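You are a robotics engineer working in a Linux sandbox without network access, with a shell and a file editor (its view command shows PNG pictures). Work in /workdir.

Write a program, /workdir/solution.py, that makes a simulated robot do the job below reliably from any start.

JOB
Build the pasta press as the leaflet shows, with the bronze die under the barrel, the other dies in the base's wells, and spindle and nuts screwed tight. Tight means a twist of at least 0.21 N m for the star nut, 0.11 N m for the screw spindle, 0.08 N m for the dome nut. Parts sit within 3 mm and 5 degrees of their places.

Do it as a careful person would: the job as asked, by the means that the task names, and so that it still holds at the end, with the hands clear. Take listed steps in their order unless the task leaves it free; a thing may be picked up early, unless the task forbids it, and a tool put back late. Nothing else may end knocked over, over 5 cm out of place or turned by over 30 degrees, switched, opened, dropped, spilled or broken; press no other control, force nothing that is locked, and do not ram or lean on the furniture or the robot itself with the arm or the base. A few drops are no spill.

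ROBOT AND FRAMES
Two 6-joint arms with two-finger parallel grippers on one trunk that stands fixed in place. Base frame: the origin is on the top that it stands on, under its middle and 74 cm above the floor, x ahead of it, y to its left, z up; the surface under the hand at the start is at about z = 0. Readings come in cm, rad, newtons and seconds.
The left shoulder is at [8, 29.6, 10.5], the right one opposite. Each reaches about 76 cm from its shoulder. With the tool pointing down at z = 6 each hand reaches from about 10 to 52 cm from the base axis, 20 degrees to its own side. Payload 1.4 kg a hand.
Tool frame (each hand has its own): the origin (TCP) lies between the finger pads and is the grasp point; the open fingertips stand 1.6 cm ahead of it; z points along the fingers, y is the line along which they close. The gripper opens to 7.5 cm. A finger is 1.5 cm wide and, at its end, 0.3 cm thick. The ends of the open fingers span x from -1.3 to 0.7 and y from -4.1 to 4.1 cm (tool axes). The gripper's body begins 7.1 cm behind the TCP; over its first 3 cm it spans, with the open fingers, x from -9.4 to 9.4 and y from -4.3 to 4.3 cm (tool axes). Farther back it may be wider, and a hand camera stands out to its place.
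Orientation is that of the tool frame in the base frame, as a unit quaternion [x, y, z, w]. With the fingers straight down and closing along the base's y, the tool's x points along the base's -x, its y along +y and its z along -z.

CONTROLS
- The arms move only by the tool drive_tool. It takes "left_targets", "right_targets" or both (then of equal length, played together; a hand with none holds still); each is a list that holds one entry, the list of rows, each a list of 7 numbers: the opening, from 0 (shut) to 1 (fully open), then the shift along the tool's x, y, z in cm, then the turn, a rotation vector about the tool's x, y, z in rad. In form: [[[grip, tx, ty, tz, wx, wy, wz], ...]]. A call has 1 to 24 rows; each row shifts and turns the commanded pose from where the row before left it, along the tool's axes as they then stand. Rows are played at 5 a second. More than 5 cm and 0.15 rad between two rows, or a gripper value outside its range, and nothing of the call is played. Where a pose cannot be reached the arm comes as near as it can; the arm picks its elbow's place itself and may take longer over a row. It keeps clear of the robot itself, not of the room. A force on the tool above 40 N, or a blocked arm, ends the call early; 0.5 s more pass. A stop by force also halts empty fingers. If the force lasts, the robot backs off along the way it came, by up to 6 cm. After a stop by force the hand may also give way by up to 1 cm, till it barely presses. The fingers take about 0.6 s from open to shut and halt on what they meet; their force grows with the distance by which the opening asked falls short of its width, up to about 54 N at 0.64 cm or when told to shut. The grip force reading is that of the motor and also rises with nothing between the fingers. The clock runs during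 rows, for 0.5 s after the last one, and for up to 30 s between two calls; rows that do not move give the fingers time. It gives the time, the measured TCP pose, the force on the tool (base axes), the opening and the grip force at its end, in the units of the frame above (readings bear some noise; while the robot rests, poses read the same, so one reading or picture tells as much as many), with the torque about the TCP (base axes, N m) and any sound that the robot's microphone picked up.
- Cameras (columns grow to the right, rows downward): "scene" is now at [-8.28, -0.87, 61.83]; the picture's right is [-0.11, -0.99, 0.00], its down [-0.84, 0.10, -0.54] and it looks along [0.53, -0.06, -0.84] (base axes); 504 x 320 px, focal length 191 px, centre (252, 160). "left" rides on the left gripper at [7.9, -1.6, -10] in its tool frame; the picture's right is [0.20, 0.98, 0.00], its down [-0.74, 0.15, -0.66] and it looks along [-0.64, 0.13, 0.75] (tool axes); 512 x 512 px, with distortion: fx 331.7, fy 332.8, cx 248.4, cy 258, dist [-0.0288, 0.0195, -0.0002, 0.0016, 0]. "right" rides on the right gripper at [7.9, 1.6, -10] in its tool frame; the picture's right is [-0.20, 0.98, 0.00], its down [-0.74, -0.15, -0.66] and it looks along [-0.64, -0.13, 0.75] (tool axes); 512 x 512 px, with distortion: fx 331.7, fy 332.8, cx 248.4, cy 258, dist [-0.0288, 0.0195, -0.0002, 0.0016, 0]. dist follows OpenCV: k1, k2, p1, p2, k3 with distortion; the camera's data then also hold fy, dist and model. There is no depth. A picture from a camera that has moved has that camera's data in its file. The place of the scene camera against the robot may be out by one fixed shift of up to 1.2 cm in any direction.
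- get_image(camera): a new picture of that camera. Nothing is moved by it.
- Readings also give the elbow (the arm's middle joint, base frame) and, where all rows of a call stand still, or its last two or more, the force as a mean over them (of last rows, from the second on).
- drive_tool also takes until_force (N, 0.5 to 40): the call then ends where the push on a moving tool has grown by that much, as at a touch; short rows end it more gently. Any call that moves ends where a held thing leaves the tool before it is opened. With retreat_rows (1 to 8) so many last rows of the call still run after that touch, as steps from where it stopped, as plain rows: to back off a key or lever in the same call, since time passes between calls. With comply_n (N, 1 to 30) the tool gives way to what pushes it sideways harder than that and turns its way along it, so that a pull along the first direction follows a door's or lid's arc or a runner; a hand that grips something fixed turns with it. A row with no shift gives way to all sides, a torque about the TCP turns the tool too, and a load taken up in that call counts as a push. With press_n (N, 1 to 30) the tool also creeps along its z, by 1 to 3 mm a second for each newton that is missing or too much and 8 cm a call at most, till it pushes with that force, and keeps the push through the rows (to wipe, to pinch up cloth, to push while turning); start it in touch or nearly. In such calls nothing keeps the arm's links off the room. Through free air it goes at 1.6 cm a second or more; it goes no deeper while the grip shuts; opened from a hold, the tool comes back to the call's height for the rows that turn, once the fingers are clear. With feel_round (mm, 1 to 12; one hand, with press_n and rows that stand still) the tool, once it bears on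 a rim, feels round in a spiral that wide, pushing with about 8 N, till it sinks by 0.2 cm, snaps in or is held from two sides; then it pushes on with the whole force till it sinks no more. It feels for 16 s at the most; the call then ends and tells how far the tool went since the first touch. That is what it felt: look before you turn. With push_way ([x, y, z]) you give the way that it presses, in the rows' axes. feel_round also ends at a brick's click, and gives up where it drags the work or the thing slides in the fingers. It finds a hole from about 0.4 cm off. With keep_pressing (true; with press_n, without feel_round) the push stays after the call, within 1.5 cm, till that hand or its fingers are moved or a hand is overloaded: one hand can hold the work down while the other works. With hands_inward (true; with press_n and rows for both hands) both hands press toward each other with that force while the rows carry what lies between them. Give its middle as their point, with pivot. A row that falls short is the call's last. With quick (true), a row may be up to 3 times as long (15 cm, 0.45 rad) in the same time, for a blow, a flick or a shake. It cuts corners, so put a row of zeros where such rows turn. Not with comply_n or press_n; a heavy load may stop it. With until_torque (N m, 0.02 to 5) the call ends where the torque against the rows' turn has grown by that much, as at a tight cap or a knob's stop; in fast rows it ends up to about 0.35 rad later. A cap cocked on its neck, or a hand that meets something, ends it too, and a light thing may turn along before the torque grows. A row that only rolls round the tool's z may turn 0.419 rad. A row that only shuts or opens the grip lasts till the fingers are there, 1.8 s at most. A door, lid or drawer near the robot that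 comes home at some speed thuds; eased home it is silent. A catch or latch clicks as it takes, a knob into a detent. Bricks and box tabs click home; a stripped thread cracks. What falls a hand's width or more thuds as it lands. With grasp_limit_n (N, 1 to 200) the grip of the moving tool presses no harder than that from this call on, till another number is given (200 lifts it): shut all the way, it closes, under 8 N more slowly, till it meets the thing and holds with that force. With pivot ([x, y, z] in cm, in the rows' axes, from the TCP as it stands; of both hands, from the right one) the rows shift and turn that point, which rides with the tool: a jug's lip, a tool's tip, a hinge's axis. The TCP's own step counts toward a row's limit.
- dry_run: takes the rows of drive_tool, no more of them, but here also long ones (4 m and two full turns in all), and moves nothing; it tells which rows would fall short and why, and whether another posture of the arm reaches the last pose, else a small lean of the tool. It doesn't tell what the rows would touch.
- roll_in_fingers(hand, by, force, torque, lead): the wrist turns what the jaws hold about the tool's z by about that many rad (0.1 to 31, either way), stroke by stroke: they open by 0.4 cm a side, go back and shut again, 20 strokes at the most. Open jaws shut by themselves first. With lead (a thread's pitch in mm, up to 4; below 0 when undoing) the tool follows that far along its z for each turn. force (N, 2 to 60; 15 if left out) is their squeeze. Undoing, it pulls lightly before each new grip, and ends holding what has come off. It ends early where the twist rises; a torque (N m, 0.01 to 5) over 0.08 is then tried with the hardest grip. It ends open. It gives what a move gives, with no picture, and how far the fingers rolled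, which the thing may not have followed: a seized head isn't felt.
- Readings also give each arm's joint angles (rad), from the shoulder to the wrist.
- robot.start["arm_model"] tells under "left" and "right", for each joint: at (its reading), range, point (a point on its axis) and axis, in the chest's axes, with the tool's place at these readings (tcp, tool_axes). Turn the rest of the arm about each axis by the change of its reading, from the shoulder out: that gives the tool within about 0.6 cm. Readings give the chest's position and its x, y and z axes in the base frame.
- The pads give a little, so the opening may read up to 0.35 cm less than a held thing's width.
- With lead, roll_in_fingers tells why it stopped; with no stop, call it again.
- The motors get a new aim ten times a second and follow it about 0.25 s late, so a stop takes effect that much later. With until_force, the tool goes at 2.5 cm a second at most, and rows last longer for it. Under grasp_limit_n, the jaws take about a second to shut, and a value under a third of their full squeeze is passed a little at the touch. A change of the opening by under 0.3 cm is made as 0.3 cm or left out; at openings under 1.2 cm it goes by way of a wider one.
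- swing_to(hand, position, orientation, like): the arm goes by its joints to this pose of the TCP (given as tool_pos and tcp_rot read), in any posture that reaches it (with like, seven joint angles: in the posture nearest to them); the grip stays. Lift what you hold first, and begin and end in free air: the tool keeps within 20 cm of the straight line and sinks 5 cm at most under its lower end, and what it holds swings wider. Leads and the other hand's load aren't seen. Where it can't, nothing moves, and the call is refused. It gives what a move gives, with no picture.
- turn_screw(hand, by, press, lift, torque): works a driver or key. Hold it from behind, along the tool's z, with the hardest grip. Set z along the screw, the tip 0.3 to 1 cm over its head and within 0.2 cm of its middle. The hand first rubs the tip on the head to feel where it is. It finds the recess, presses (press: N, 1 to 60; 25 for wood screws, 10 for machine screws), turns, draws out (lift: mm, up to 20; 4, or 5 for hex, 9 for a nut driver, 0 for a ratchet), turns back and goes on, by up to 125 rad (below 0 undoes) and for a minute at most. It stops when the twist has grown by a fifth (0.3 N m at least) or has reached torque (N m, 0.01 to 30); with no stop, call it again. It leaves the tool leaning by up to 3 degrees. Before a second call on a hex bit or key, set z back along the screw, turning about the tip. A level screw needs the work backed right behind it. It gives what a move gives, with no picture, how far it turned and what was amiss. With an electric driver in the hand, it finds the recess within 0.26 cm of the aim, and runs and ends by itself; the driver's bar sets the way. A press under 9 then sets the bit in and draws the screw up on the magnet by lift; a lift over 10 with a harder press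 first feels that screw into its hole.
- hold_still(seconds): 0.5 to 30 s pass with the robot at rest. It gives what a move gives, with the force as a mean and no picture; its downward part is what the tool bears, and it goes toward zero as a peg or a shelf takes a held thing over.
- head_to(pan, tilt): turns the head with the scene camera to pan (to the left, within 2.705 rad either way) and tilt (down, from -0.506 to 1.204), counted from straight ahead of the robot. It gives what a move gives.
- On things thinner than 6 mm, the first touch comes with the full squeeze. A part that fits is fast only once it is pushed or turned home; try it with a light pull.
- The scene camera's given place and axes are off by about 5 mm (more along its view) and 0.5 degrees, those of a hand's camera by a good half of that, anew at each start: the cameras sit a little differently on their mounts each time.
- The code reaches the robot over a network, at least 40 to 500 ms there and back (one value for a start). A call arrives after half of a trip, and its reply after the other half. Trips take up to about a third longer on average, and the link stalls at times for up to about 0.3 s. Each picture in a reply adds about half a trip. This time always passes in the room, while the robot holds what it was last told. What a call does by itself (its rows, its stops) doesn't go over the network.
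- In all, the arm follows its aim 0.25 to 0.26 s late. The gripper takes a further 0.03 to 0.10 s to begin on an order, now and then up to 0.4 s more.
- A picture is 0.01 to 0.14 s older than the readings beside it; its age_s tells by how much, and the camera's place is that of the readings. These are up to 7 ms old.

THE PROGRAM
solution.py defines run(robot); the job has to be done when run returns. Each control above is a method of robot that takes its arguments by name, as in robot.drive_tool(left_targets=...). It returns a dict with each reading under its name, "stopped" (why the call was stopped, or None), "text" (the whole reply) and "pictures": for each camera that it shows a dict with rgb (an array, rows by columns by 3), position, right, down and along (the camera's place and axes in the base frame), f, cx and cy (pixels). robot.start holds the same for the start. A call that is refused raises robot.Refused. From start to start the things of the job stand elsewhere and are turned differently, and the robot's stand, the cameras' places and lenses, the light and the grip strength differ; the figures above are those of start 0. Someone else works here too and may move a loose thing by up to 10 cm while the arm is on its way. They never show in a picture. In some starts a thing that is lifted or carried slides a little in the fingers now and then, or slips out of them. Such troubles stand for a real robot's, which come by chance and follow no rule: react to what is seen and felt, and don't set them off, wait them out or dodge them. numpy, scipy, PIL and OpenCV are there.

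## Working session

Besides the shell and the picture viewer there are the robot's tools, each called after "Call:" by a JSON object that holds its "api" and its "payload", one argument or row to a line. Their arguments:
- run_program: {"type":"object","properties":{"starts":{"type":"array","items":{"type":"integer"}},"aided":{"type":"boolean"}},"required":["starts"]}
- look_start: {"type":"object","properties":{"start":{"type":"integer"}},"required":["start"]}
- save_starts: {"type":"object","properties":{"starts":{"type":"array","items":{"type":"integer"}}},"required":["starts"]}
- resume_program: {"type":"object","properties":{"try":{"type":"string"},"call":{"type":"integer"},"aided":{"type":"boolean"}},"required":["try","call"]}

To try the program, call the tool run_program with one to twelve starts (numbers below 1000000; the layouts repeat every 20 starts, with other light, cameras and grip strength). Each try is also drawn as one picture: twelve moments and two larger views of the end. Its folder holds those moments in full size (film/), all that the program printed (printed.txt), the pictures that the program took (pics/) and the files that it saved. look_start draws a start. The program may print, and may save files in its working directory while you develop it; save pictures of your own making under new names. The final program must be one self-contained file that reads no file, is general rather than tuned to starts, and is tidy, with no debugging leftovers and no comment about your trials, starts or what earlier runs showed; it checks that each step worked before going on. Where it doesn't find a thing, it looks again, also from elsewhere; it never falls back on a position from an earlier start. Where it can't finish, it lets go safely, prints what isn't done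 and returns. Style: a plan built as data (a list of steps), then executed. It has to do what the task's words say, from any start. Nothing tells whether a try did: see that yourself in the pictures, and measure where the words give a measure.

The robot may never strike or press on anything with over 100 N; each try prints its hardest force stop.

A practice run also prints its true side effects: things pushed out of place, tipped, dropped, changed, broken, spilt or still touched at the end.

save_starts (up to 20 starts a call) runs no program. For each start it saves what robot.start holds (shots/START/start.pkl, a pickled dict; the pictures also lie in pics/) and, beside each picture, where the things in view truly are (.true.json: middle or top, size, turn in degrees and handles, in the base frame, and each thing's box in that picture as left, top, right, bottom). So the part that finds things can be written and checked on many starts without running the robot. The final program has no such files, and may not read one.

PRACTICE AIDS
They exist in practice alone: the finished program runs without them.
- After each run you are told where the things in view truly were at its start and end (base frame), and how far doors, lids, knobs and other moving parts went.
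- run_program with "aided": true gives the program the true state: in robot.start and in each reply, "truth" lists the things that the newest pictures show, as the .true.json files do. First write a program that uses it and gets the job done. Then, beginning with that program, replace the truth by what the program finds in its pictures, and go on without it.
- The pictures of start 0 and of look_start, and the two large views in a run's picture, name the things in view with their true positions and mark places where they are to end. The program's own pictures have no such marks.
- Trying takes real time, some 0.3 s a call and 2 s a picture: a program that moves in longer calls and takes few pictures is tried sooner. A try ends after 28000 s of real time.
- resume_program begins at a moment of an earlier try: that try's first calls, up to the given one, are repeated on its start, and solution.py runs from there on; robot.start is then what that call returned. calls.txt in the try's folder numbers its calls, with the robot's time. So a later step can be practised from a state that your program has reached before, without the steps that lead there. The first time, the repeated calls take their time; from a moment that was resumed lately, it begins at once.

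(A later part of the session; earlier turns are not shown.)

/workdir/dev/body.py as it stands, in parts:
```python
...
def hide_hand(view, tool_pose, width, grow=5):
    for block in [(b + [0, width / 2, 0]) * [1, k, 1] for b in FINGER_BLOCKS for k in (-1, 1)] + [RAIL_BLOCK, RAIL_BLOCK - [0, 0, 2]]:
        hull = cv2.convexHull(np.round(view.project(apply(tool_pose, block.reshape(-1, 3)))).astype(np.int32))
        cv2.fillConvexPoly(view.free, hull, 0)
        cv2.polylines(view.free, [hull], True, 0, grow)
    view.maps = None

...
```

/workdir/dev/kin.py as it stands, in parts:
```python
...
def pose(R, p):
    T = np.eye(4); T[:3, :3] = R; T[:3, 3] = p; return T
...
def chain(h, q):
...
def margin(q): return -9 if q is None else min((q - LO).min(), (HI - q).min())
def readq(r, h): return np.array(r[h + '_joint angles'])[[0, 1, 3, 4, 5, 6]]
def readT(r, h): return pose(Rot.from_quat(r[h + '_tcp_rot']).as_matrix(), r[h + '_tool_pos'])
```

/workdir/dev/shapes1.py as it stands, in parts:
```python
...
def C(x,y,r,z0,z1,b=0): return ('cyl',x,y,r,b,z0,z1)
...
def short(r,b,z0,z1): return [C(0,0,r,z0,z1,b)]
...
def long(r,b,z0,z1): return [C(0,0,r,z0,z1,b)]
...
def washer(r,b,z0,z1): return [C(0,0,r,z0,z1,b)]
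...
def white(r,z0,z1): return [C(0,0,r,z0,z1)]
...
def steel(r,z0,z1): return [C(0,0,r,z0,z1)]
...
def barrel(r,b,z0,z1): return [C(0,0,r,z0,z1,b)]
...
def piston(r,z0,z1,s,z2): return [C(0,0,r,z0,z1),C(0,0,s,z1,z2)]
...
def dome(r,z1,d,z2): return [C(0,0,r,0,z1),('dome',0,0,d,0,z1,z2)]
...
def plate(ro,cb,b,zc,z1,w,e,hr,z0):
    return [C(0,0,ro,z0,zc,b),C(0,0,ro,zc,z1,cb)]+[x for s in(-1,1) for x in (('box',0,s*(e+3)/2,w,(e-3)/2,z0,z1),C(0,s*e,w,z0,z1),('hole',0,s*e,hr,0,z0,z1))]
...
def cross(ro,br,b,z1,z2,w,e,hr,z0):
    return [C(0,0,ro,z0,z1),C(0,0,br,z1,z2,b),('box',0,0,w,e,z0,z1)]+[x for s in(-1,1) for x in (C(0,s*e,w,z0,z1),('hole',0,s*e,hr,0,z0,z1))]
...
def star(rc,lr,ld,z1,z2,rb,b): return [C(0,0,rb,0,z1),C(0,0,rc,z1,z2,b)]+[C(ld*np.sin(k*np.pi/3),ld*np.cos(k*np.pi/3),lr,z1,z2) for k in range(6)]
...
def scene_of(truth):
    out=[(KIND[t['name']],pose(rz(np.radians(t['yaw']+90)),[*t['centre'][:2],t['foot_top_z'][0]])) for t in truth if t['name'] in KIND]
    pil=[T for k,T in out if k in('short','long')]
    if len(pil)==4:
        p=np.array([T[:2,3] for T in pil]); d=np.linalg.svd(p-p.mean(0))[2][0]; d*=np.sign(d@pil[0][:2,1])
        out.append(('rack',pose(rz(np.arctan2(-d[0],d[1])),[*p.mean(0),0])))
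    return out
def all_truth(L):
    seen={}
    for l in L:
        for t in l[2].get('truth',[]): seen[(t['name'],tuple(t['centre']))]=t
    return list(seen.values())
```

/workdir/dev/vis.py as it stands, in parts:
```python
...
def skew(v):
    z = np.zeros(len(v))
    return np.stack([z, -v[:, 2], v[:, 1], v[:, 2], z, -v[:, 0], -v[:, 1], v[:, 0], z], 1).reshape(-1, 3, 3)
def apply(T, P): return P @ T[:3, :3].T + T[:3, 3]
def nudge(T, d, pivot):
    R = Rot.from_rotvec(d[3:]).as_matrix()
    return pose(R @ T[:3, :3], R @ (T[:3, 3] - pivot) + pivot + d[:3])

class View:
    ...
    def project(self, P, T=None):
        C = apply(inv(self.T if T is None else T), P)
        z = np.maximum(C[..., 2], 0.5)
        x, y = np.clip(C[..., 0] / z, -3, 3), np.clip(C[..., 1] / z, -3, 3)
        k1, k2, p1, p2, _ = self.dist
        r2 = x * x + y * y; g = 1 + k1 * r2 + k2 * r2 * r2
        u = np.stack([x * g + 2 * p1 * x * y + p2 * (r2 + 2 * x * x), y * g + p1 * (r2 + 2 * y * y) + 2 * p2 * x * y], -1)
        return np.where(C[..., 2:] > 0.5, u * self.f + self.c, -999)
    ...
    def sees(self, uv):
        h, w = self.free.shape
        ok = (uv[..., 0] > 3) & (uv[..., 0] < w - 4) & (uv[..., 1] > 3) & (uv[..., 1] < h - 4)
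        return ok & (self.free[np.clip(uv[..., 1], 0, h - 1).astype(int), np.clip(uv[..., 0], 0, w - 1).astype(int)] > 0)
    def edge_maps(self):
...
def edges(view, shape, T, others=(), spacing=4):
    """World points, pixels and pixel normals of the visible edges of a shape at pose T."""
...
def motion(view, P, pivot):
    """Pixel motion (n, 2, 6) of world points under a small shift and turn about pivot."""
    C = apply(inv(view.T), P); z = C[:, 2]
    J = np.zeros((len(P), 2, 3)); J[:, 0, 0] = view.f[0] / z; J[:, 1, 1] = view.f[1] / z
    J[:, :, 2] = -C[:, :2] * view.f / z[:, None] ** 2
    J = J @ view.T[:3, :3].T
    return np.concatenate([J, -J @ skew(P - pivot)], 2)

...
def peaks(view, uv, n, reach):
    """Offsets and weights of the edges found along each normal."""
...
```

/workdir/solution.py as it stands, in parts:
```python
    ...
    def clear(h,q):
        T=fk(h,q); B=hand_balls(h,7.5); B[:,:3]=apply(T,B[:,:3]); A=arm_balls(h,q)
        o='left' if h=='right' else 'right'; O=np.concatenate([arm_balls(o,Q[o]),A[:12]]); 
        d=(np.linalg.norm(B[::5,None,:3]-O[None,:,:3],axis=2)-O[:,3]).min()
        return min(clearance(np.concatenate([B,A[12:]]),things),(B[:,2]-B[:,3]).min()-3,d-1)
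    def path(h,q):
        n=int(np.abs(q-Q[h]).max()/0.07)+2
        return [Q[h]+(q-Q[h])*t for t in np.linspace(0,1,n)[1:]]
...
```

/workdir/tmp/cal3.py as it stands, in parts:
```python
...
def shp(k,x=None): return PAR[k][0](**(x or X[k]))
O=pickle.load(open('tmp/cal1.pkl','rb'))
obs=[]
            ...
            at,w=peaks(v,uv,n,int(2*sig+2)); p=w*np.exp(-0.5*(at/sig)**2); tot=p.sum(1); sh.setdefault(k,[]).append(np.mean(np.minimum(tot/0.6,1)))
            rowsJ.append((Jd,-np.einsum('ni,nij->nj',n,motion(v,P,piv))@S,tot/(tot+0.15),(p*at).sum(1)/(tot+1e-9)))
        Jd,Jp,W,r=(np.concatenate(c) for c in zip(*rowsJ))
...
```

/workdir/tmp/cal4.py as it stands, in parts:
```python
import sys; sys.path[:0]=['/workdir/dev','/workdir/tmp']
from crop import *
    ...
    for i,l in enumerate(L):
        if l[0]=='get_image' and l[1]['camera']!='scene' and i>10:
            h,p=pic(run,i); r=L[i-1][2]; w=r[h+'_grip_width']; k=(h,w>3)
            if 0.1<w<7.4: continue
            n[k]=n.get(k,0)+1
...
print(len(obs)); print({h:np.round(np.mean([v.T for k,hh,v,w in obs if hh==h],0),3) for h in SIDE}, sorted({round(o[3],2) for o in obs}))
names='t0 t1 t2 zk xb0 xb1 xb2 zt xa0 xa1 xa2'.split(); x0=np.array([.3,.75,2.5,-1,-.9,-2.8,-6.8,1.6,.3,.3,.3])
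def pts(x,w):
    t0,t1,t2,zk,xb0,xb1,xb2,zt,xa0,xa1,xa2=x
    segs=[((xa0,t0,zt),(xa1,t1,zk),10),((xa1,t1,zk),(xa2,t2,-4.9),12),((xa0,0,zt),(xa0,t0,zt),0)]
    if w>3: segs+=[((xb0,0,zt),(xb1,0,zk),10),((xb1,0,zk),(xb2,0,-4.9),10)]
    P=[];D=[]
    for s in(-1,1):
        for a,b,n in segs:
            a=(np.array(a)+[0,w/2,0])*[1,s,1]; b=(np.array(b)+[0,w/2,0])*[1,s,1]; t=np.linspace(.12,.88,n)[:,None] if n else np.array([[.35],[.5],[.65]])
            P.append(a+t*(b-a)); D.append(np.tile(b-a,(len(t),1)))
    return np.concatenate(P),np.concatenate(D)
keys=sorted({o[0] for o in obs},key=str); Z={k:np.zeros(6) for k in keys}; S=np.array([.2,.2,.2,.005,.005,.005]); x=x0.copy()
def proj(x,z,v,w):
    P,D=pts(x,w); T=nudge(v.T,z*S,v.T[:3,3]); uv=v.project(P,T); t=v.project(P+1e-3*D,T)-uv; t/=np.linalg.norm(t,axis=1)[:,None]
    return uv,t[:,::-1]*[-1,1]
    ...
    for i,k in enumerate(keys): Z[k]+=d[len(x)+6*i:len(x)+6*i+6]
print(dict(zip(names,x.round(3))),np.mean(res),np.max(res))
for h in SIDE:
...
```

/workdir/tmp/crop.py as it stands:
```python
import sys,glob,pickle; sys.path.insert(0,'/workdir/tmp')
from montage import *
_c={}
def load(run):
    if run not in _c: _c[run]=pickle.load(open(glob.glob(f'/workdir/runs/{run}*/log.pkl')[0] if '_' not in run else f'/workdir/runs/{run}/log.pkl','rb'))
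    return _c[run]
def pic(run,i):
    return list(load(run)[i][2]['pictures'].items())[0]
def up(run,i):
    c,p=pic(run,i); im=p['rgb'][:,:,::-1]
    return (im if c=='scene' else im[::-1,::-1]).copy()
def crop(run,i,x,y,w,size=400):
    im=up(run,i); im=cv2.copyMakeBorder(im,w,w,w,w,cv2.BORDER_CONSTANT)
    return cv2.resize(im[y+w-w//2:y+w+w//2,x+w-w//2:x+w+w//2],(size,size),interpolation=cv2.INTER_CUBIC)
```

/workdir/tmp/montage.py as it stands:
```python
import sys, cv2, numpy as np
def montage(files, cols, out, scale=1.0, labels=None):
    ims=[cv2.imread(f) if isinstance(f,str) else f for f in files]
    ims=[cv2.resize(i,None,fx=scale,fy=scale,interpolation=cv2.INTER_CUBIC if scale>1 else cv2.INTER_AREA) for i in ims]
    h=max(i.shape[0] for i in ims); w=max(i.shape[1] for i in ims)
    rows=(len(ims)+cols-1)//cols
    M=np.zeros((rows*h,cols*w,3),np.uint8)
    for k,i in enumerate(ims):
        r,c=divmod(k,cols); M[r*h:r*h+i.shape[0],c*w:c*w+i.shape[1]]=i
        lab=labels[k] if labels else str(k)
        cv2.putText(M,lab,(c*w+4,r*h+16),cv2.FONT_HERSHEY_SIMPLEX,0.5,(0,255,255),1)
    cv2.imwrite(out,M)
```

View /workdir/tmp/m0.png

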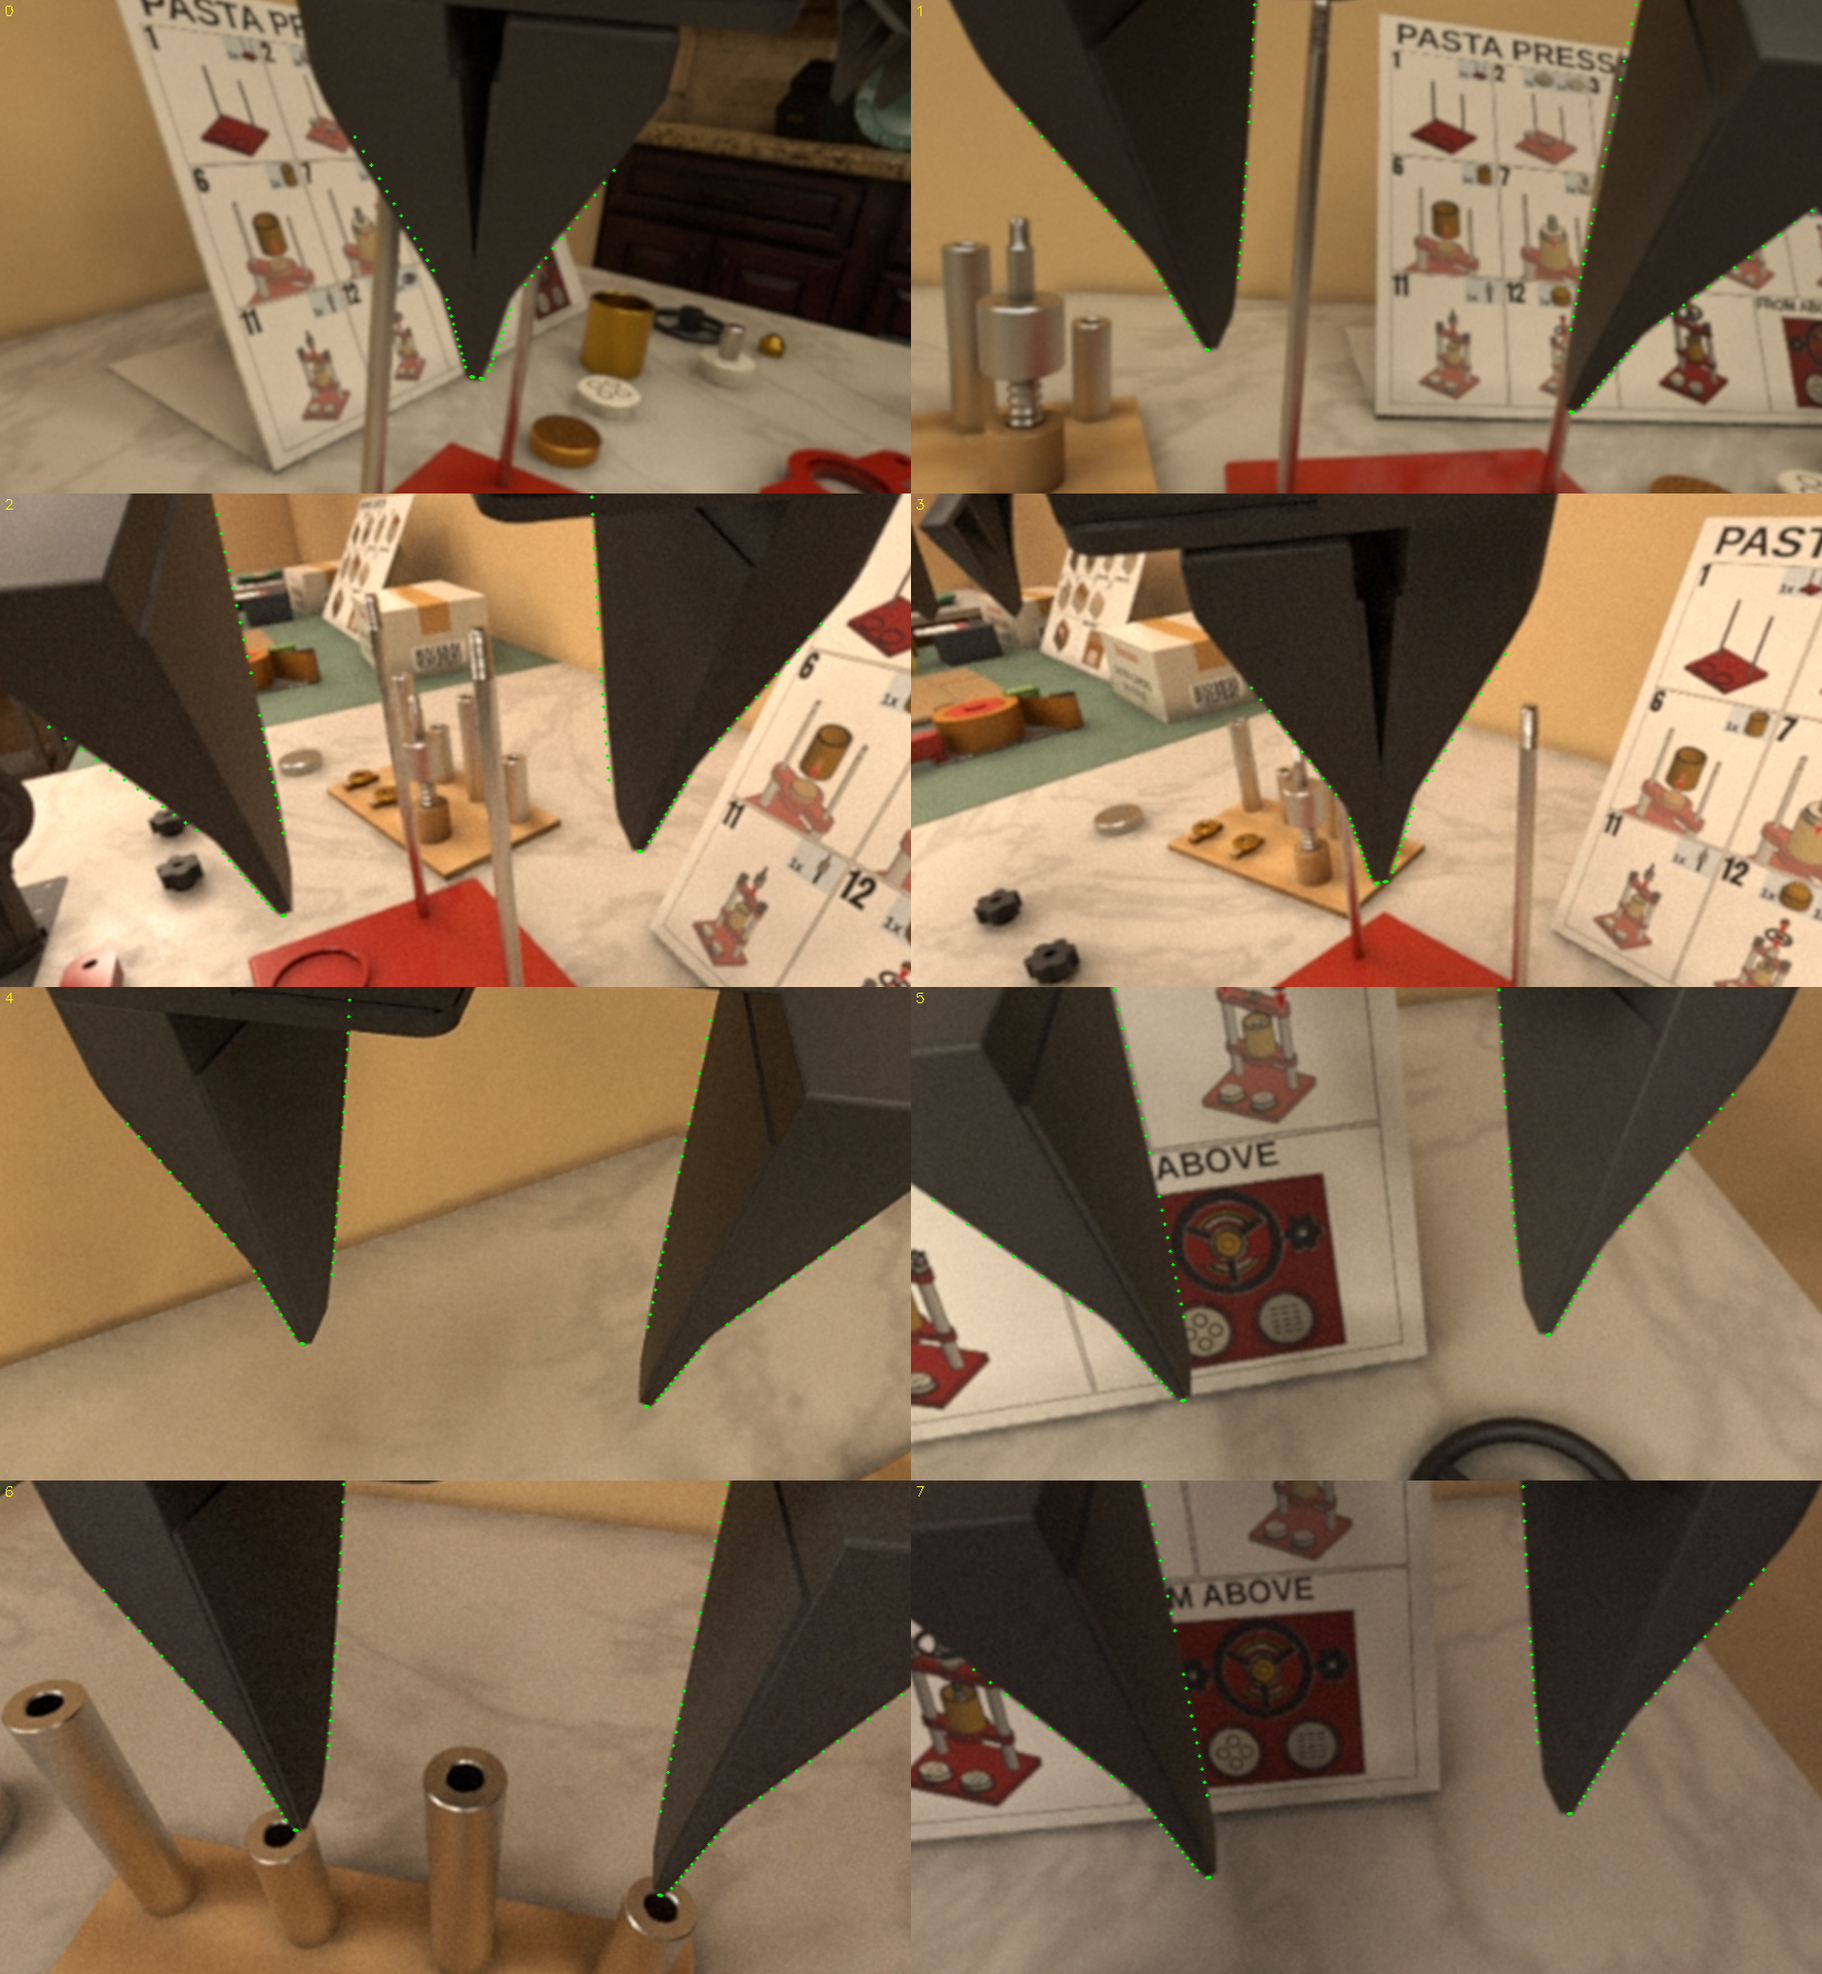

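```bash
cd /workdir && python3 - <<'E'
s=open('tmp/cal4.py').read()
s=s.replace("xa0 xa1 xa2'.split(); x0=np.array([.3,.75,2.5,-1,-.9,-2.8,-6.8,1.6,.3,.3,.3])","xa0 xa1 xa2 ws'.split(); x0=np.array([.3,.75,2.2,-1.1,-1.2,-3.2,-5.5,1.6,.5,.5,.5,-0.2])")
s=s.replace("xa0,xa1,xa2=x\n","xa0,xa1,xa2,ws=x\n    if w<3: w=ws\n")
s=s.replace("if w>3: segs+=[","if w>3: segs+=[((xa0,0,zt),(xb0,0,zt),4),")
s=s.replace("((xa0,0,zt),(xa0,t0,zt),0)]","((xa0,0.1,zt),(xa0,t0,zt),0)]")
open('tmp/cal4.py','w').write(s)
E
time python3 tmp/cal4.py | tail -n +8
```

```text
       [  0.   ,   0.   ,   0.   ,   1.   ]])} [0.0, 7.45, 7.48, 7.49, 7.5, 7.51]
{'t0': np.float64(0.257), 't1': np.float64(0.631), 't2': np.float64(2.024), 'zk': np.float64(-1.506), 'xb0': np.float64(-0.626), 'xb1': np.float64(-2.848), 'xb2': np.float64(-4.903), 'zt': np.float64(1.445), 'xa0': np.float64(0.644), 'xa1': np.float64(0.845), 'xa2': np.float64(0.867), 'ws': np.float64(-0.029)} 0.5411213511031937 1.0590615623377269
left [ 0.021  0.026 -0.018  0.005  0.    -0.004] [0.27  0.135 0.349 0.002 0.003 0.004]
right [-0.063 -0.063  0.035 -0.004 -0.001  0.004] [0.282 0.235 0.322 0.003 0.004 0.004]
('008_start1', 'left') [ 0.392  0.219 -0.153  0.006  0.002  0.008]
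('008_start1', 'right') [ 0.328 -0.207 -0.511 -0.008  0.009 -0.002]
('008_start13', 'left') [-0.064 -0.045  0.209  0.001  0.006 -0.007]
('008_start13', 'right') [ 0.308  0.488 -0.123 -0.001 -0.005  0.014]
('008_start21', 'left') [ 0.167  0.228  0.239  0.006 -0.005  0.007]
('008_start21', 'right') [ 0.044 -0.075 -0.065 -0.002  0.003 -0.001]
('008_start40', 'right') [-0.397 -0.204  0.08  -0.007  0.003  0.005]
('008_start6', 'left') [ 0.486 -0.211 -0.898  0.003  0.003 -0.01 ]
('008_start6', 'right') [ 0.013 -0.398  0.312 -0.01   0.001 -0.006]
('008_start9', 'left') [-0.319  0.153  0.448  0.007  0.006 -0.013]
(1, 'left') [ 0.382  0.091 -0.032  0.     0.    -0.003]
(1, 'right') [ 0.446 -0.1   -0.403 -0.002  0.002  0.008]
(13, 'left') [-0.024  0.025  0.326  0.002  0.001 -0.004]
(13, 'right') [ 0.249  0.224  0.051 -0.003 -0.005  0.003]
(6, 'left') [ 0.51  -0.155 -0.728  0.005 -0.001 -0.004]
(6, 'right') [ 0.073 -0.338  0.307 -0.005 -0.001  0.003]
(9, 'left') [-0.342  0.071  0.516  0.005 -0.    -0.004]
(9, 'right') [-0.567 -0.33   0.151 -0.005 -0.002  0.004]
real	0m15.267s
user	0m24.684s
sys	0m1.605s
```

```bash
cd /workdir && python3 - <<'E'
s=open('tmp/cal4.py').read()
s=s.replace("if 0.1<w<7.4: continue","if w<7.4: continue")
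a=s.index("names="); b=s.index("keys=sorted")
s=s[:a]+'''names='t0 t1 t2 u0 u1 u2 xb0 xb1 xb2 yb0 yb1 yb2 zk zt xa0'.split(); x0=np.array([.26,.63,2.0,.26,.63,2.0,-.63,-2.85,-4.9,-.63,-2.85,-4.9,-1.5,1.5,.65])
def pts(x,w,h):
    zk,zt,xa0=x[12:]
    P=[];D=[]
    for s in(-1,1):
        t0,t1,t2=x[0:3] if s>0 else x[3:6]; xb0,xb1,xb2=x[6:9] if s>0 else x[9:12]
        segs=[((xa0,t0,zt),(.85,t1,zk),10),((.85,t1,zk),(.85,t2,-4.9),12),((xa0,0.1,zt),(xa0,t0,zt),0),((xa0,0,zt),(xb0,0,zt),4),((xb0,0,zt),(xb1,0,zk),10),((xb1,0,zk),(xb2,0,-4.9),10)]
        for a,b,n in segs:
            a=(np.array(a)+[0,w/2,0])*[1,s*SIDE[h],1]; b=(np.array(b)+[0,w/2,0])*[1,s*SIDE[h],1]; t=np.linspace(.12,.88,n)[:,None] if n else np.array([[.35],[.5],[.65]])
            P.append(a+t*(b-a)); D.append(np.tile(b-a,(len(t),1)))
    return np.concatenate(P),np.concatenate(D)
'''+s[b:]
s=s.replace("P,D=pts(x,w);","P,D=pts(x,w,'right' if v.T[1,3]>0 else 'left');")
s=s.replace("S=np.array([.2,.2,.2,.005,.005,.005])","S=np.array([.3,.3,.3,.005,.005,.005])")
s=s.replace("dict(zip(names,x.round(3)))","dict(zip(names,x.round(2).tolist()))")
open('tmp/cal4.py','w').write(s)
E
time python3 tmp/cal4.py | tail -n +9
```

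```text
{'t0': 0.28, 't1': 0.67, 't2': 2.1, 'u0': 0.29, 'u1': 0.6, 'u2': 2.03, 'xb0': -0.76, 'xb1': -2.58, 'xb2': -4.16, 'yb0': -0.56, 'yb1': -2.86, 'yb2': -5.21, 'zk': -1.48, 'zt': 1.46, 'xa0': 0.65} 0.3199739970413352 0.8551404486572269
left [ 0.056  0.002 -0.018  0.001  0.     0.   ] [0.265 0.126 0.355 0.002 0.002 0.002]
right [-0.031 -0.032  0.021 -0.001 -0.     0.001] [0.28  0.223 0.326 0.002 0.003 0.002]
('008_start1', 'left') [ 0.405  0.038 -0.098 -0.004  0.001  0.002]
('008_start1', 'right') [ 0.368 -0.066 -0.465 -0.     0.007  0.001]
('008_start13', 'left') [ 0.019 -0.002  0.244 -0.001  0.002  0.001]
('008_start13', 'right') [ 0.349  0.366 -0.097 -0.002 -0.003  0.002]
('008_start21', 'left') [ 0.173  0.107  0.225 -0.002 -0.004  0.005]
('008_start21', 'right') [ 0.086 -0.021 -0.05   0.002  0.002 -0.001]
('008_start40', 'right') [-0.264 -0.154 -0.089  0.001 -0.001  0.003]
('008_start6', 'left') [ 0.559 -0.156 -0.839  0.001  0.001 -0.001]
('008_start6', 'right') [ 0.048 -0.232  0.334 -0.001 -0.001 -0.001]
('008_start9', 'left') [-0.161  0.169  0.613 -0.    -0.005 -0.002]
(1, 'left') [ 0.421  0.081 -0.045 -0.003  0.     0.001]
(1, 'right') [ 0.48  -0.114 -0.454 -0.001  0.004  0.002]
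(13, 'left') [ 0.009  0.015  0.315 -0.002  0.001  0.   ]
(13, 'right') [ 0.261  0.267  0.059  0.    -0.004  0.002]
(6, 'left') [ 0.535 -0.185 -0.749  0.001 -0.    -0.001]
(6, 'right') [ 0.093 -0.315  0.313 -0.002 -0.001  0.001]
(9, 'left') [-0.314  0.053  0.502  0.002  0.001 -0.   ]
(9, 'right') [-0.542 -0.313  0.134 -0.002 -0.001  0.001]
real	0m14.585s
user	0m24.101s
sys	0m1.307s
```

```bash
cd /workdir
cat > dev/shapes2.py <<'E'
from shapes1 import *
SH=dict(press=[('box',0,0,7.7,8.45,0.1,1.6)]+[C(3,s*6.2,.4,1.6,21.6) for s in(-1,1)]+[('torus',-4.5,s*3.6,2.88,2.54,1.6,1.88) for s in(-1,1)],
 rack=rack(-9.2,2.2,10.75,-10.75,.8,1.5,3.8,1.75,.5,1.6,-6.2,0.05),short=short(1,.44,0,5.5),long=long(1,.44,0,9.5),washer=washer(1.17,.46,0,.4),
 bronze=bronze(2.38,0,1.3),white=white(2.38,0,1.3),steel=steel(2.38,0,1.3),barrel=barrel(2.82,2.5,0,6.2),piston=piston(2.38,0,1.9,.85,5),
 wheel=wheel(4.5,3.48,.95,1.2,2.4,.5),dome=dome(1.26,1.1,1.15,2.05),plate=plate(3.56,2.47,2,.85,1.4,1.5,6.2,.46,0),cross=cross(1.97,1.48,.76,1.6,2.1,1.5,6.2,.46,0),
 spindle=spindle(.6,5.55,1.6,8.4,.48,10.65,.3,11.9),star=star(1.33,.53,1.13,.66,2,.92,.43))
E
cat > tmp/cal5.py <<'E'
import sys; sys.path[:0]=['/workdir/dev','/workdir/tmp']
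from crop import *
import crop as cr
from shapes2 import *
O=pickle.load(open('tmp/cal1.pkl','rb'))[int(sys.argv[1])::2]
S=np.diag([1,1,1,.03,.03,.03])
for o in O:
    run,i=o['run'],o['i']
    if run not in cr._c: cr._c.clear()
    L=load(run); h,p=pic(run,i); v=View(p); v.img=cv2.GaussianBlur(((p['rgb']/255.)**2.2*255).astype(np.float32),(0,0),0.7); hide_hand(v,o['Tt'],o['w']); v.edge_maps()
    sc=scene_of(all_truth(L)); v.T=o['cam']; items=[(SH[k],T) for k,T in sc]
    for sig in (4,3,2,1.5,1,.8,.7,.7):
        R=[]; piv=v.T[:3,3]
        for m,(k,T) in enumerate(sc):
            if not v.sees(v.project(T[None,:3,3]))[0] and k not in('press','rack'): continue
            P,uv,n=edges(v,items[m][0],T,[x for j,x in enumerate(items) if j!=m and np.linalg.norm(x[1][:3,3]-T[:3,3])<16])
            if len(P)<8: continue
            at,w=peaks(v,uv,n,int(2*sig+2)); p=w*np.exp(-0.5*(at/sig)**2); tot=p.sum(1)
            R.append((-np.einsum('ni,nij->nj',n,motion(v,P,piv))@S,tot/(tot+0.15),(p*at).sum(1)/(tot+1e-9)))
        J,W,r=(np.concatenate(c) for c in zip(*R)); H=(J.T*W)@J+np.eye(6)
        v.T=nudge(v.T,S@np.linalg.solve(H,J.T@(W*r)),piv)
    o['cam']=v.T; o['share']=W.mean(); o['cov']=S@np.linalg.inv(H)@S
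    j=max(k for k in range(i-1) if L[k][0]!='get_image' and h+'_joint angles' in L[k][2]); o['qprev']=readq(L[j][2],h); o['reply']={k:x for k,x in L[i-1][2].items() if k.startswith(h)}
pickle.dump(O,open(f'tmp/cal5_{sys.argv[1]}.pkl','wb'))
E
(OMP_NUM_THREADS=1 python3 tmp/cal5.py 0 &  OMP_NUM_THREADS=1 python3 tmp/cal5.py 1; wait)
cat > tmp/cal6.py <<'E'
import sys,pickle; sys.path[:0]=['/workdir/dev','/workdir/tmp']
from shapes2 import *
np.set_printoptions(precision=2,suppress=True,linewidth=170)
O=sorted(sum([pickle.load(open(f'tmp/cal5_{k}.pkl','rb')) for k in (0,1)],[]),key=lambda o:(o['run'],o['i'])); CT=pickle.load(open('tmp/camtool.pkl','rb'))
for o in O:
    X=inv(o['Tt'])@o['cam0']; X=nudge(X,CT[o['run'],o['h']],X[:3,3]); o['true']=o['cam']@inv(X)
    o['dq']=ik(o['h'],o['true'])-ik(o['h'],o['Tt']); o['dp']=o['true'][:3,3]-o['Tt'][:3,3]
pickle.dump(O,open('tmp/cal6.pkl','wb'))
for key in sorted({(o['run'],o['h']) for o in O}):
    G=[o for o in O if (o['run'],o['h'])==key]
    D=np.array([o['dq'] for o in G])*1000; P=np.array([o['dp'] for o in G])
    print(key,'dq',np.median(D,0).round(0),'sd',D.std(0).round(0),'dp',np.median(P,0),P.std(0))
for o in O[22:44]: print(o['q'],(o['dq']*1000).round(0),np.sign(o['q']-o['qprev']).astype(int),round(o['share'],2))
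E
python3 tmp/cal6.py
```

```text
('008_start1', 'left') dq [-27.   3.  14.   5.  -5. -30.] sd [19. 11. 10. 10. 18. 15.] dp [ 0.2   0.69 -0.44] [0.13 0.29 0.2 ]
('008_start1', 'right') dq [-24.   9.  10.  20. -32. -53.] sd [11. 12. 21. 26.  8. 11.] dp [ 0.19 -0.7  -0.62] [0.15 0.41 0.44]
('008_start13', 'left') dq [ 7. -2. 11. -8.  1. -4.] sd [10.  7.  5.  7.  9. 10.] dp [-0.12 -0.02 -0.24] [0.14 0.09 0.13]
('008_start13', 'right') dq [-18.  16.  13.   6.  -8. -24.] sd [11.  8. 10. 14. 11. 14.] dp [ 0.33 -0.47 -0.86] [0.29 0.31 0.26]
('008_start21', 'left') dq [-28.  -4.  20.   1.  -6. -33.] sd [14. 12. 10.  7. 12. 13.] dp [ 0.22  0.82 -0.51] [0.16 0.27 0.15]
('008_start21', 'right') dq [-27.  10.  12.  13. -34. -60.] sd [ 9. 14. 22. 34. 12. 10.] dp [ 0.25 -0.64 -0.71] [0.19 0.58 0.72]
('008_start40', 'right') dq [-30. -20.  23. -15. -50.  -4.] sd [23.  8.  7. 11. 15. 25.] dp [-0.19  0.19 -0.15] [0.22 0.16 0.27]
('008_start6', 'left') dq [-59.  39.  -1.  24. -40. -23.] sd [49. 16. 18. 15. 34. 42.] dp [ 0.09  0.88 -0.76] [0.29 0.58 0.23]
('008_start6', 'right') dq [-14.  12.  11.   7.   3. -11.] sd [14. 10. 16. 13. 10. 16.] dp [ 0.2  -0.63 -0.89] [0.29 0.24 0.22]
('008_start9', 'left') dq [ 30.  -6.  10. -14.  16.  21.] sd [23. 17.  6.  8. 14. 21.] dp [-0.1  -0.32 -0.16] [0.16 0.18 0.1 ]
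[ 0.34 -0.41  1.86  1.31  0.79 -1.08] [-15.  10.  36. -25. -30. -37.] [ 1  1  1  1 -1 -1] 0.66
[ 0.56  0.22  1.38  1.4   1.02 -1.3 ] [-31.  36. -36.  48. -29. -64.] [ 1  1 -1  1  1 -1] 0.69
[ 0.49  0.02  1.76  1.23  0.93 -1.31] [-22.  31. -13.  27. -27. -61.] [-1 -1  1 -1 -1 -1] 0.67
[1.01 0.13 1.39 1.23 1.57 0.  ] [-24.   9.   4.  22. -29. -48.] [ 1  1 -1  0  1  1] 0.71
[ 0.59  0.04  1.76  0.98  1.14 -0.81] [ -8.  24.  12. -14. -25. -42.] [-1 -1  1 -1 -1 -1] 0.62
[ 1.25 -0.37  1.94  0.87  1.71  0.17] [-29.  -2.  17.  18. -38. -54.] [ 1 -1  1 -1  1  1] 0.74
[ 0.85  0.1   1.47  0.99  1.43 -0.23] [-23.  14.   1.  22. -35. -52.] [-1  1 -1  1 -1 -1] 0.7
[ 0.78 -0.02  1.72  1.22  1.48 -0.36] [-13.   4.  16.   0. -19. -43.] [-1 -1  1  1  1 -1] 0.65
[ 0.71 -0.15  2.23  0.42  1.29 -0.36] [-36.  15.   1.  25. -43. -67.] [-1 -1  1 -1 -1  1] 0.61
[ 0.47 -0.11  1.72  1.4   1.12 -1.29] [-53.  21. -50.  81. -16. -89.] [-1  1 -1  1 -1 -1] 0.55
[ 0.54  0.01  1.61  1.09  1.16 -0.68] [-29.  21. -12.  33. -34. -56.] [ 1  1 -1 -1  1  1] 0.7
[ 1.02 -0.23  1.72  0.95  1.55 -0.02] [-21.   6.  -1.  34. -30. -45.] [ 1 -1  1 -1  1  1] 0.74
[ 0.99 -0.17  2.3   0.21  1.44 -0.13] [-15.  20.  23. -19. -16. -48.] [-1  1  1 -1 -1 -1] 0.59
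[ 1.13 -0.15  1.5   1.26  1.61  0.09] [-25.   3.  10.  21. -31. -50.] [ 1  1 -1  1  1  1] 0.75
[ 0.39 -0.47  2.17  0.83  0.88 -0.72] [-19.  18.  14.   3. -33. -51.] [-1 -1  1 -1 -1 -1] 0.66
[ 0.8   0.02  2.09  0.52  1.4  -0.27] [-46.   1.   1.  44. -47. -70.] [ 1  1 -1 -1  1  1] 0.59
[ 1.15 -0.62  2.07  0.99  1.8   0.28] [-39.  -3.  14.  15. -44. -63.] [ 1 -1 -1  1  1  1] 0.73
[ 0.72 -0.48  2.19  0.63  1.19 -0.34] [-22.  32.  31. -37. -40. -56.] [-1  1  1 -1 -1 -1] 0.63
[ 1.1  -0.25  1.43  1.33  1.74  0.24] [-24.  -1.  11.  21. -33. -50.] [ 1  1 -1  1  1  1] 0.74
[ 1.32 -0.51  2.43  0.75  1.89  0.55] [-41.   8.  10.  12. -38. -66.] [ 1 -1  1 -1  1  1] 0.69
[ 1.35 -0.45  2.38  0.33  1.89  0.23] [-32.  -6.  44. -17. -39. -63.] [ 1  1 -1 -1 -1 -1] 0.69
[1.13 0.05 1.45 1.26 1.84 0.58] [-15.   3.   9.  19. -22. -47.] [-1  1 -1  1 -1  1] 0.72
```

```bash
cd /workdir && cat > tmp/cal7.py <<'E'
import sys,pickle; sys.path[:0]=['/workdir/dev','/workdir/tmp']
from shapes2 import *
np.set_printoptions(precision=2,suppress=True,linewidth=170)
O=pickle.load(open('tmp/cal6.pkl','rb'))
def grav(h,q):
    T,J,A=chain(h,q); M=[(1.2,(J[1]+J[2])/2,2),(1.0,(J[2]+J[3])/2,3),(0.5,J[3],3),(0.4,J[4],4),(0.9,apply(T,np.array([-3.5,0,-11.])),6)]
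    return np.array([sum(m*9.81*np.cross(c-J[j],[0,0,-1])@A[j] for m,c,n in M if j<n) for j in range(6)])/100
keys=sorted({(o['run'],o['h']) for o in O})
def fit(feats,verbose=False):
    rows=[];
    for o in O:
        h=o['h']; q=ik(h,o['Tt']); T,J,A=chain(h,q); c=o['cam'][:3,3]; Tt=o['Tt']
        cm=Tt@inv(o['true'])@o['cam']
        y=np.concatenate([c-cm[:3,3],Rot.from_matrix(o['cam'][:3,:3]@cm[:3,:3].T).as_rotvec()])
        Jq=np.concatenate([np.cross(A,c-J),A],1).T
        k=keys.index((o['run'],h)); t=grav(h,q); o['t']=t; mv=np.sign(o['q']-o['qprev'])
        cols=[np.kron(np.eye(len(keys))[k],Jq)/50]; 
        Jx=np.kron(np.eye(2),Tt[:3,:3])*[.08,.08,.08,.002,.002,.002]; cols.append(np.kron(np.eye(len(keys))[k],Jx))
        if 'stand' in feats:
            Jb=np.concatenate([np.concatenate([np.eye(3),-skew((c-J[0])[None])[0]],1),np.concatenate([np.zeros((3,3)),np.eye(3)],1)])*[.3,.3,.3,.01,.01,.01]; cols.append(np.kron(np.eye(len(keys))[k],Jb))
        n0=sum(x.shape[1] for x in cols)
        if 'sag' in feats: cols.append(Jq*t/100)
        if 'sign' in feats: cols.append(Jq*np.tanh(t/0.1)/100)
        if 'move' in feats: cols.append(Jq*mv/100)
        if 'scale' in feats: cols.append(np.kron(np.eye(len(keys))[k],Jq*(q-[.8,0,1.8,1,1.5,0]))/100)
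        if 'sin' in feats: cols.append(np.kron(np.eye(len(keys))[k],Jq*np.sin(q))/50); cols.append(np.kron(np.eye(len(keys))[k],Jq*np.cos(q))/50)
        Cv=o['cov']*9+np.diag([.03]*3+[.001]*3)**2; Wt=np.linalg.inv(np.linalg.cholesky(Cv))
        rows.append((np.concatenate(cols,1),y,Wt,Jq,c,Tt))
    w=np.ones(len(O))
    for it in range(15):
        A=np.concatenate([wi*Wt@Jm for (Jm,y,Wt,*_),wi in zip(rows,w)]); b=np.concatenate([wi*Wt@y for (Jm,y,Wt,*_),wi in zip(rows,w)])
        x=np.linalg.solve(A.T@A+np.eye(A.shape[1]),A.T@b); e=np.array([np.linalg.norm(Wt@(y-Jm@x)) for Jm,y,Wt,*_ in rows]); w=1/np.sqrt(1+(e/4)**2)
    R=np.array([y-Jm@x for Jm,y,*_ in rows]); tcp=np.array([r[:3]+np.cross(r[3:],Tt[:3,3]-c) for r,(_,_,_,_,c,Tt) in zip(R,rows)])
    print(feats,'chi',np.median(e).round(2),'tcp mad',np.median(np.abs(tcp),0)*14.8,'mm rot',np.degrees(np.median(np.abs(R[:,3:]),0)*1.48))
    if verbose:
        print(x[:6*len(keys)].reshape(-1,6)*20); print(x[n0:n0+18].reshape(-1,6)*10)
        if 'stand' in feats: print(x[12*len(keys):18*len(keys)].reshape(-1,6)*[3,3,3,10,10,10])
        print(np.array([np.median([ei for ei,o in zip(e,O) if (o['run'],o['h'])==k]) for k in keys]))
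    return R,e,rows
if __name__=='__main__':
    print(keys)
    for f in [(),('sag',),('sign',),('move',),('stand',),('scale',),('sin',),('sag','stand'),('sag','scale'),('sag','sign','move','stand','sin')]: fit(f)
    fit(('sag','sign','move'),True);fit(('sag','sign','move','stand'),True)
    print(np.array([o['t'] for o in O]).std(0),np.array([o['t'] for o in O]).mean(0))
E
python3 tmp/cal7.py
```

```text
[('008_start1', 'left'), ('008_start1', 'right'), ('008_start13', 'left'), ('008_start13', 'right'), ('008_start21', 'left'), ('008_start21', 'right'), ('008_start40', 'right'), ('008_start6', 'left'), ('008_start6', 'right'), ('008_start9', 'left')]
() chi 5.17 tcp mad [1.14 1.1  1.35] mm rot [0.17 0.26 0.25]
('sag',) chi 5.01 tcp mad [1.24 1.12 1.36] mm rot [0.19 0.24 0.24]
('sign',) chi 4.97 tcp mad [1.17 1.11 1.31] mm rot [0.18 0.23 0.25]
('move',) chi 4.47 tcp mad [1.07 1.04 1.44] mm rot [0.18 0.25 0.19]
('stand',) chi 3.31 tcp mad [0.92 0.72 0.94] mm rot [0.1  0.19 0.18]
('scale',) chi 4.8 tcp mad [1.2  1.04 1.12] mm rot [0.18 0.25 0.26]
('sin',) chi 4.6 tcp mad [1.13 1.05 1.12] mm rot [0.17 0.23 0.25]
('sag', 'stand') chi 3.26 tcp mad [0.86 0.69 0.8 ] mm rot [0.1  0.2  0.19]
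('sag', 'scale') chi 4.65 tcp mad [1.15 0.97 1.07] mm rot [0.17 0.25 0.24]
('sag', 'sign', 'move', 'stand', 'sin') chi 2.18 tcp mad [0.63 0.47 0.85] mm rot [0.09 0.16 0.11]
('sag', 'sign', 'move') chi 4.49 tcp mad [1.05 0.95 1.43] mm rot [0.18 0.23 0.2 ]
[[-11.09   0.34   3.4   12.26   1.69 -14.6 ]
 [-16.56   6.23  -2.33  11.38 -27.12 -45.71]
 [  0.36  -4.74   5.82 -15.92 -11.87 -11.51]
 [-17.05   9.38   4.11  11.42 -13.11 -22.52]
 [ -9.29  -1.86   1.43  14.84   0.02 -15.56]
 [-14.12   7.01   0.12  11.73 -26.99 -46.35]
 [-18.58 -18.08  19.94 -26.39 -44.01   5.24]
 [-42.31  22.75 -13.89  39.31 -32.53  -5.96]
 [ -4.61   7.23   4.65   5.86   8.68  -2.99]
 [  4.56  -6.03   4.98 -23.75   0.55  -8.22]]
[[ 0.    0.04 -0.06  5.4  -6.58 -0.17]
 [ 0.    4.4   7.06  0.38 -1.49 -1.74]
 [-2.84 -0.68 -0.12  0.21 -1.82 -0.9 ]]
[4.77 4.95 3.14 5.19 3.25 4.6  4.04 6.4  4.99 3.84]
('sag', 'sign', 'move', 'stand') chi 2.44 tcp mad [0.72 0.52 0.86] mm rot [0.1  0.18 0.13]
[[ -0.08  -6.03   6.42  20.92  -2.6   -2.45]
 [ -7.26  -1.84  -3.53  19.82 -33.59 -33.32]
 [ -2.97  -0.6   -2.62  -8.25 -13.27 -12.95]
 [ -5.63   1.72   4.43  21.96 -21.4   -5.59]
 [ -1.74  -7.45   6.1   21.63  -3.93  -6.2 ]
 [ -5.9   -2.62  -2.28  20.69 -32.48 -34.67]
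 [-11.39  -1.84   8.01 -25.96 -48.95  13.77]
 [-12.59  -9.23   2.39  54.53 -38.89  23.04]
 [  3.24   1.08   5.99  15.87  -0.1   13.6 ]
 [  0.12   3.48  -4.98 -17.68  -1.52  -8.36]]
[[ 0.    0.57  0.59  1.5  -2.95 -0.16]
 [ 0.    3.85  4.98  2.17  1.63 -1.57]
 [-2.76 -0.79 -0.31 -0.22 -1.51 -0.81]]
[[  7.41   0.29  -2.91  -2.44 -11.79   0.02]
 [  6.75  -1.64  -2.48  -4.75  -9.23  -1.82]
 [ -0.96  -1.19  -2.96   0.09 -12.83   0.74]
 [  7.94   0.26  -4.39  -2.82 -20.59  -1.41]
 [  6.81  -0.25  -2.71  -3.38 -13.33   0.44]
 [  5.99  -1.42  -3.29  -6.91  -8.25  -1.47]
 [ -2.95  -4.47  -1.05  -5.15 -15.46  -2.85]
 [ 15.32   1.39  -3.14   7.65  -2.52   3.15]
 [  7.98  -0.36  -3.64  -2.69 -20.55   0.81]
 [ -1.24  -0.6   -1.87   1.83 -17.45  -0.03]]
[2.37 4.44 2.08 2.61 1.27 3.2  2.06 2.52 2.49 2.28]
[0.   2.6  0.31 0.31 0.12 0.  ] [ 0.    3.58  5.97  0.46 -0.    0.  ]
```

```bash
cd /workdir
cat > tmp/cal8.py <<'E'
import sys,pickle; sys.path[:0]=['/workdir/dev','/workdir/tmp']
from crop import *
import crop as cr
from shapes2 import *
from cal7 import grav
np.set_printoptions(precision=1,suppress=True,linewidth=170)
D=[]
for run in ['008_start21','008_start1','008_start6','008_start13','008_start40']:
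    L=load(run); C={h:readT(L[0][2],h) for h in SIDE}; Q={h:readq(L[0][2],h) for h in SIDE}
    for l in L:
        if l[0]!='drive_tool': continue
        h=list(l[1])[0].split('_')[0]
        for row in l[1][h+'_targets'][0]: C[h]=C[h]@pose(Rot.from_rotvec(row[4:]).as_matrix(),row[1:4])
        q=readq(l[2],h); qc=ik(h,C[h]); D.append((run,h,qc-q,q-Q[h],grav(h,q),len(l[1][h+'_targets'][0]))); Q[h]=q
    cr._c.clear()
print(l[2]['text'])
for key in sorted({d[:2] for d in D}):
    G=[d for d in D if d[:2]==key][3:]; E=np.array([d[2] for d in G])*1000; M=np.array([d[3] for d in G]); t=np.array([d[4] for d in G]); s=''
    for j in range(6):
        m=np.abs(M[:,j])>0.06; A=np.column_stack([np.sign(M[m,j]),np.ones(m.sum())]); x=np.linalg.lstsq(A,E[m,j],rcond=None)[0]
        s+=' | %4.1f %+4.1f sd %3.1f'%(x[0],x[1],(E[m,j]-A@x).std())
    print(key[0][9:].ljust(2),key[1][0],s)
G=[d for d in D if d[:2]==('008_start21','left')]
for d in G[3:]: print(d[2]*1000,d[3]*1000//10*10,d[4],d[5])
E
python3 tmp/cal8.py
```

```text
t: 108.4
left_tool_pos: [21.95, 41.94, 26.07]
left_tcp_rot: [-0.246, 0.908, 0.088, 0.326]
left_force: [0.7, -0.5, 0.1]
left_mean force: [0.58, -0.02, 1.09]
left_wrist_torque: [-0.05, 0.05, 0.02]
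left_grip_width: 7.5
left_grip_force: 0.1
left_joint angles: [-0.709, -0.574, 0.0, 1.759, 1.274, 1.457, -0.138]
left_elbow: [-3.4, 22.0, 32.71]
right_tool_pos: [22.25, -42.35, 25.48]
right_tcp_rot: [0.246, 0.908, -0.09, 0.327]
right_force: [0.8, 1.6, -3.8]
right_mean force: [1.17, 1.52, -3.84]
right_wrist_torque: [-0.08, -0.07, -0.11]
right_grip_width: 7.5
right_grip_force: 0.0
right_joint angles: [-0.712, -0.572, 0.0, 1.789, 1.243, 1.457, -0.143]
right_elbow: [-3.31, -21.99, 32.69]
right joints allow a turn about the tool's z of: [2.443, -2.094]
chest position: [-0.0, -0.01, 10.5]
chest axes: [[1.0, 0.0, 0.0], [0.0, 1.0, 0.0], [0.0, 0.0, 1.0]]
head pan, tilt: [-0.038, 0.995]
1  l  |  8.6 -0.9 sd 4.7 | 10.6 +0.4 sd 4.6 | 15.3 +0.3 sd 3.7 | 14.5 -3.1 sd 3.5 | 12.3 +0.1 sd 4.4 | 12.8 -0.3 sd 4.9
1  r  |  5.4 -2.9 sd 4.2 | 11.0 +0.3 sd 4.9 | 16.8 -3.0 sd 4.2 | 14.9 -1.8 sd 5.0 | 15.6 -3.0 sd 4.0 |  8.5 -1.6 sd 3.7
13 l  |  7.8 +0.1 sd 3.1 |  8.9 +0.8 sd 4.8 | 16.7 -0.5 sd 3.5 | 13.3 -3.1 sd 2.4 | 16.3 -0.7 sd 3.6 | 10.3 -2.0 sd 3.7
13 r  |  9.9 -0.2 sd 3.1 | 12.1 +0.4 sd 4.7 | 17.1 -1.3 sd 3.2 | 15.3 -1.7 sd 4.7 | 14.3 +1.2 sd 4.4 |  9.5 +0.8 sd 3.5
21 l  |  7.3 +1.2 sd 4.7 |  9.3 +2.6 sd 4.2 | 16.7 -3.1 sd 2.2 | 15.5 -3.4 sd 2.4 | 10.7 +1.0 sd 4.8 | 10.8 +1.7 sd 4.2
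21 r  |  6.1 -0.3 sd 3.3 | 12.5 +0.0 sd 3.4 | 18.1 -2.5 sd 4.0 | 17.2 -0.1 sd 4.5 | 15.3 +0.2 sd 3.6 | 10.2 +0.3 sd 2.4Traceback (most recent call last):
  File "/workdir/tmp/cal8.py", line 20, in <module>
    m=np.abs(M[:,j])>0.06; A=np.column_stack([np.sign(M[m,j]),np.ones(m.sum())]); x=np.linalg.lstsq(A,E[m,j],rcond=None)[0]
             ~^^^^^
IndexError: too many indices for array: array is 1-dimensional, but 2 were indexed
```

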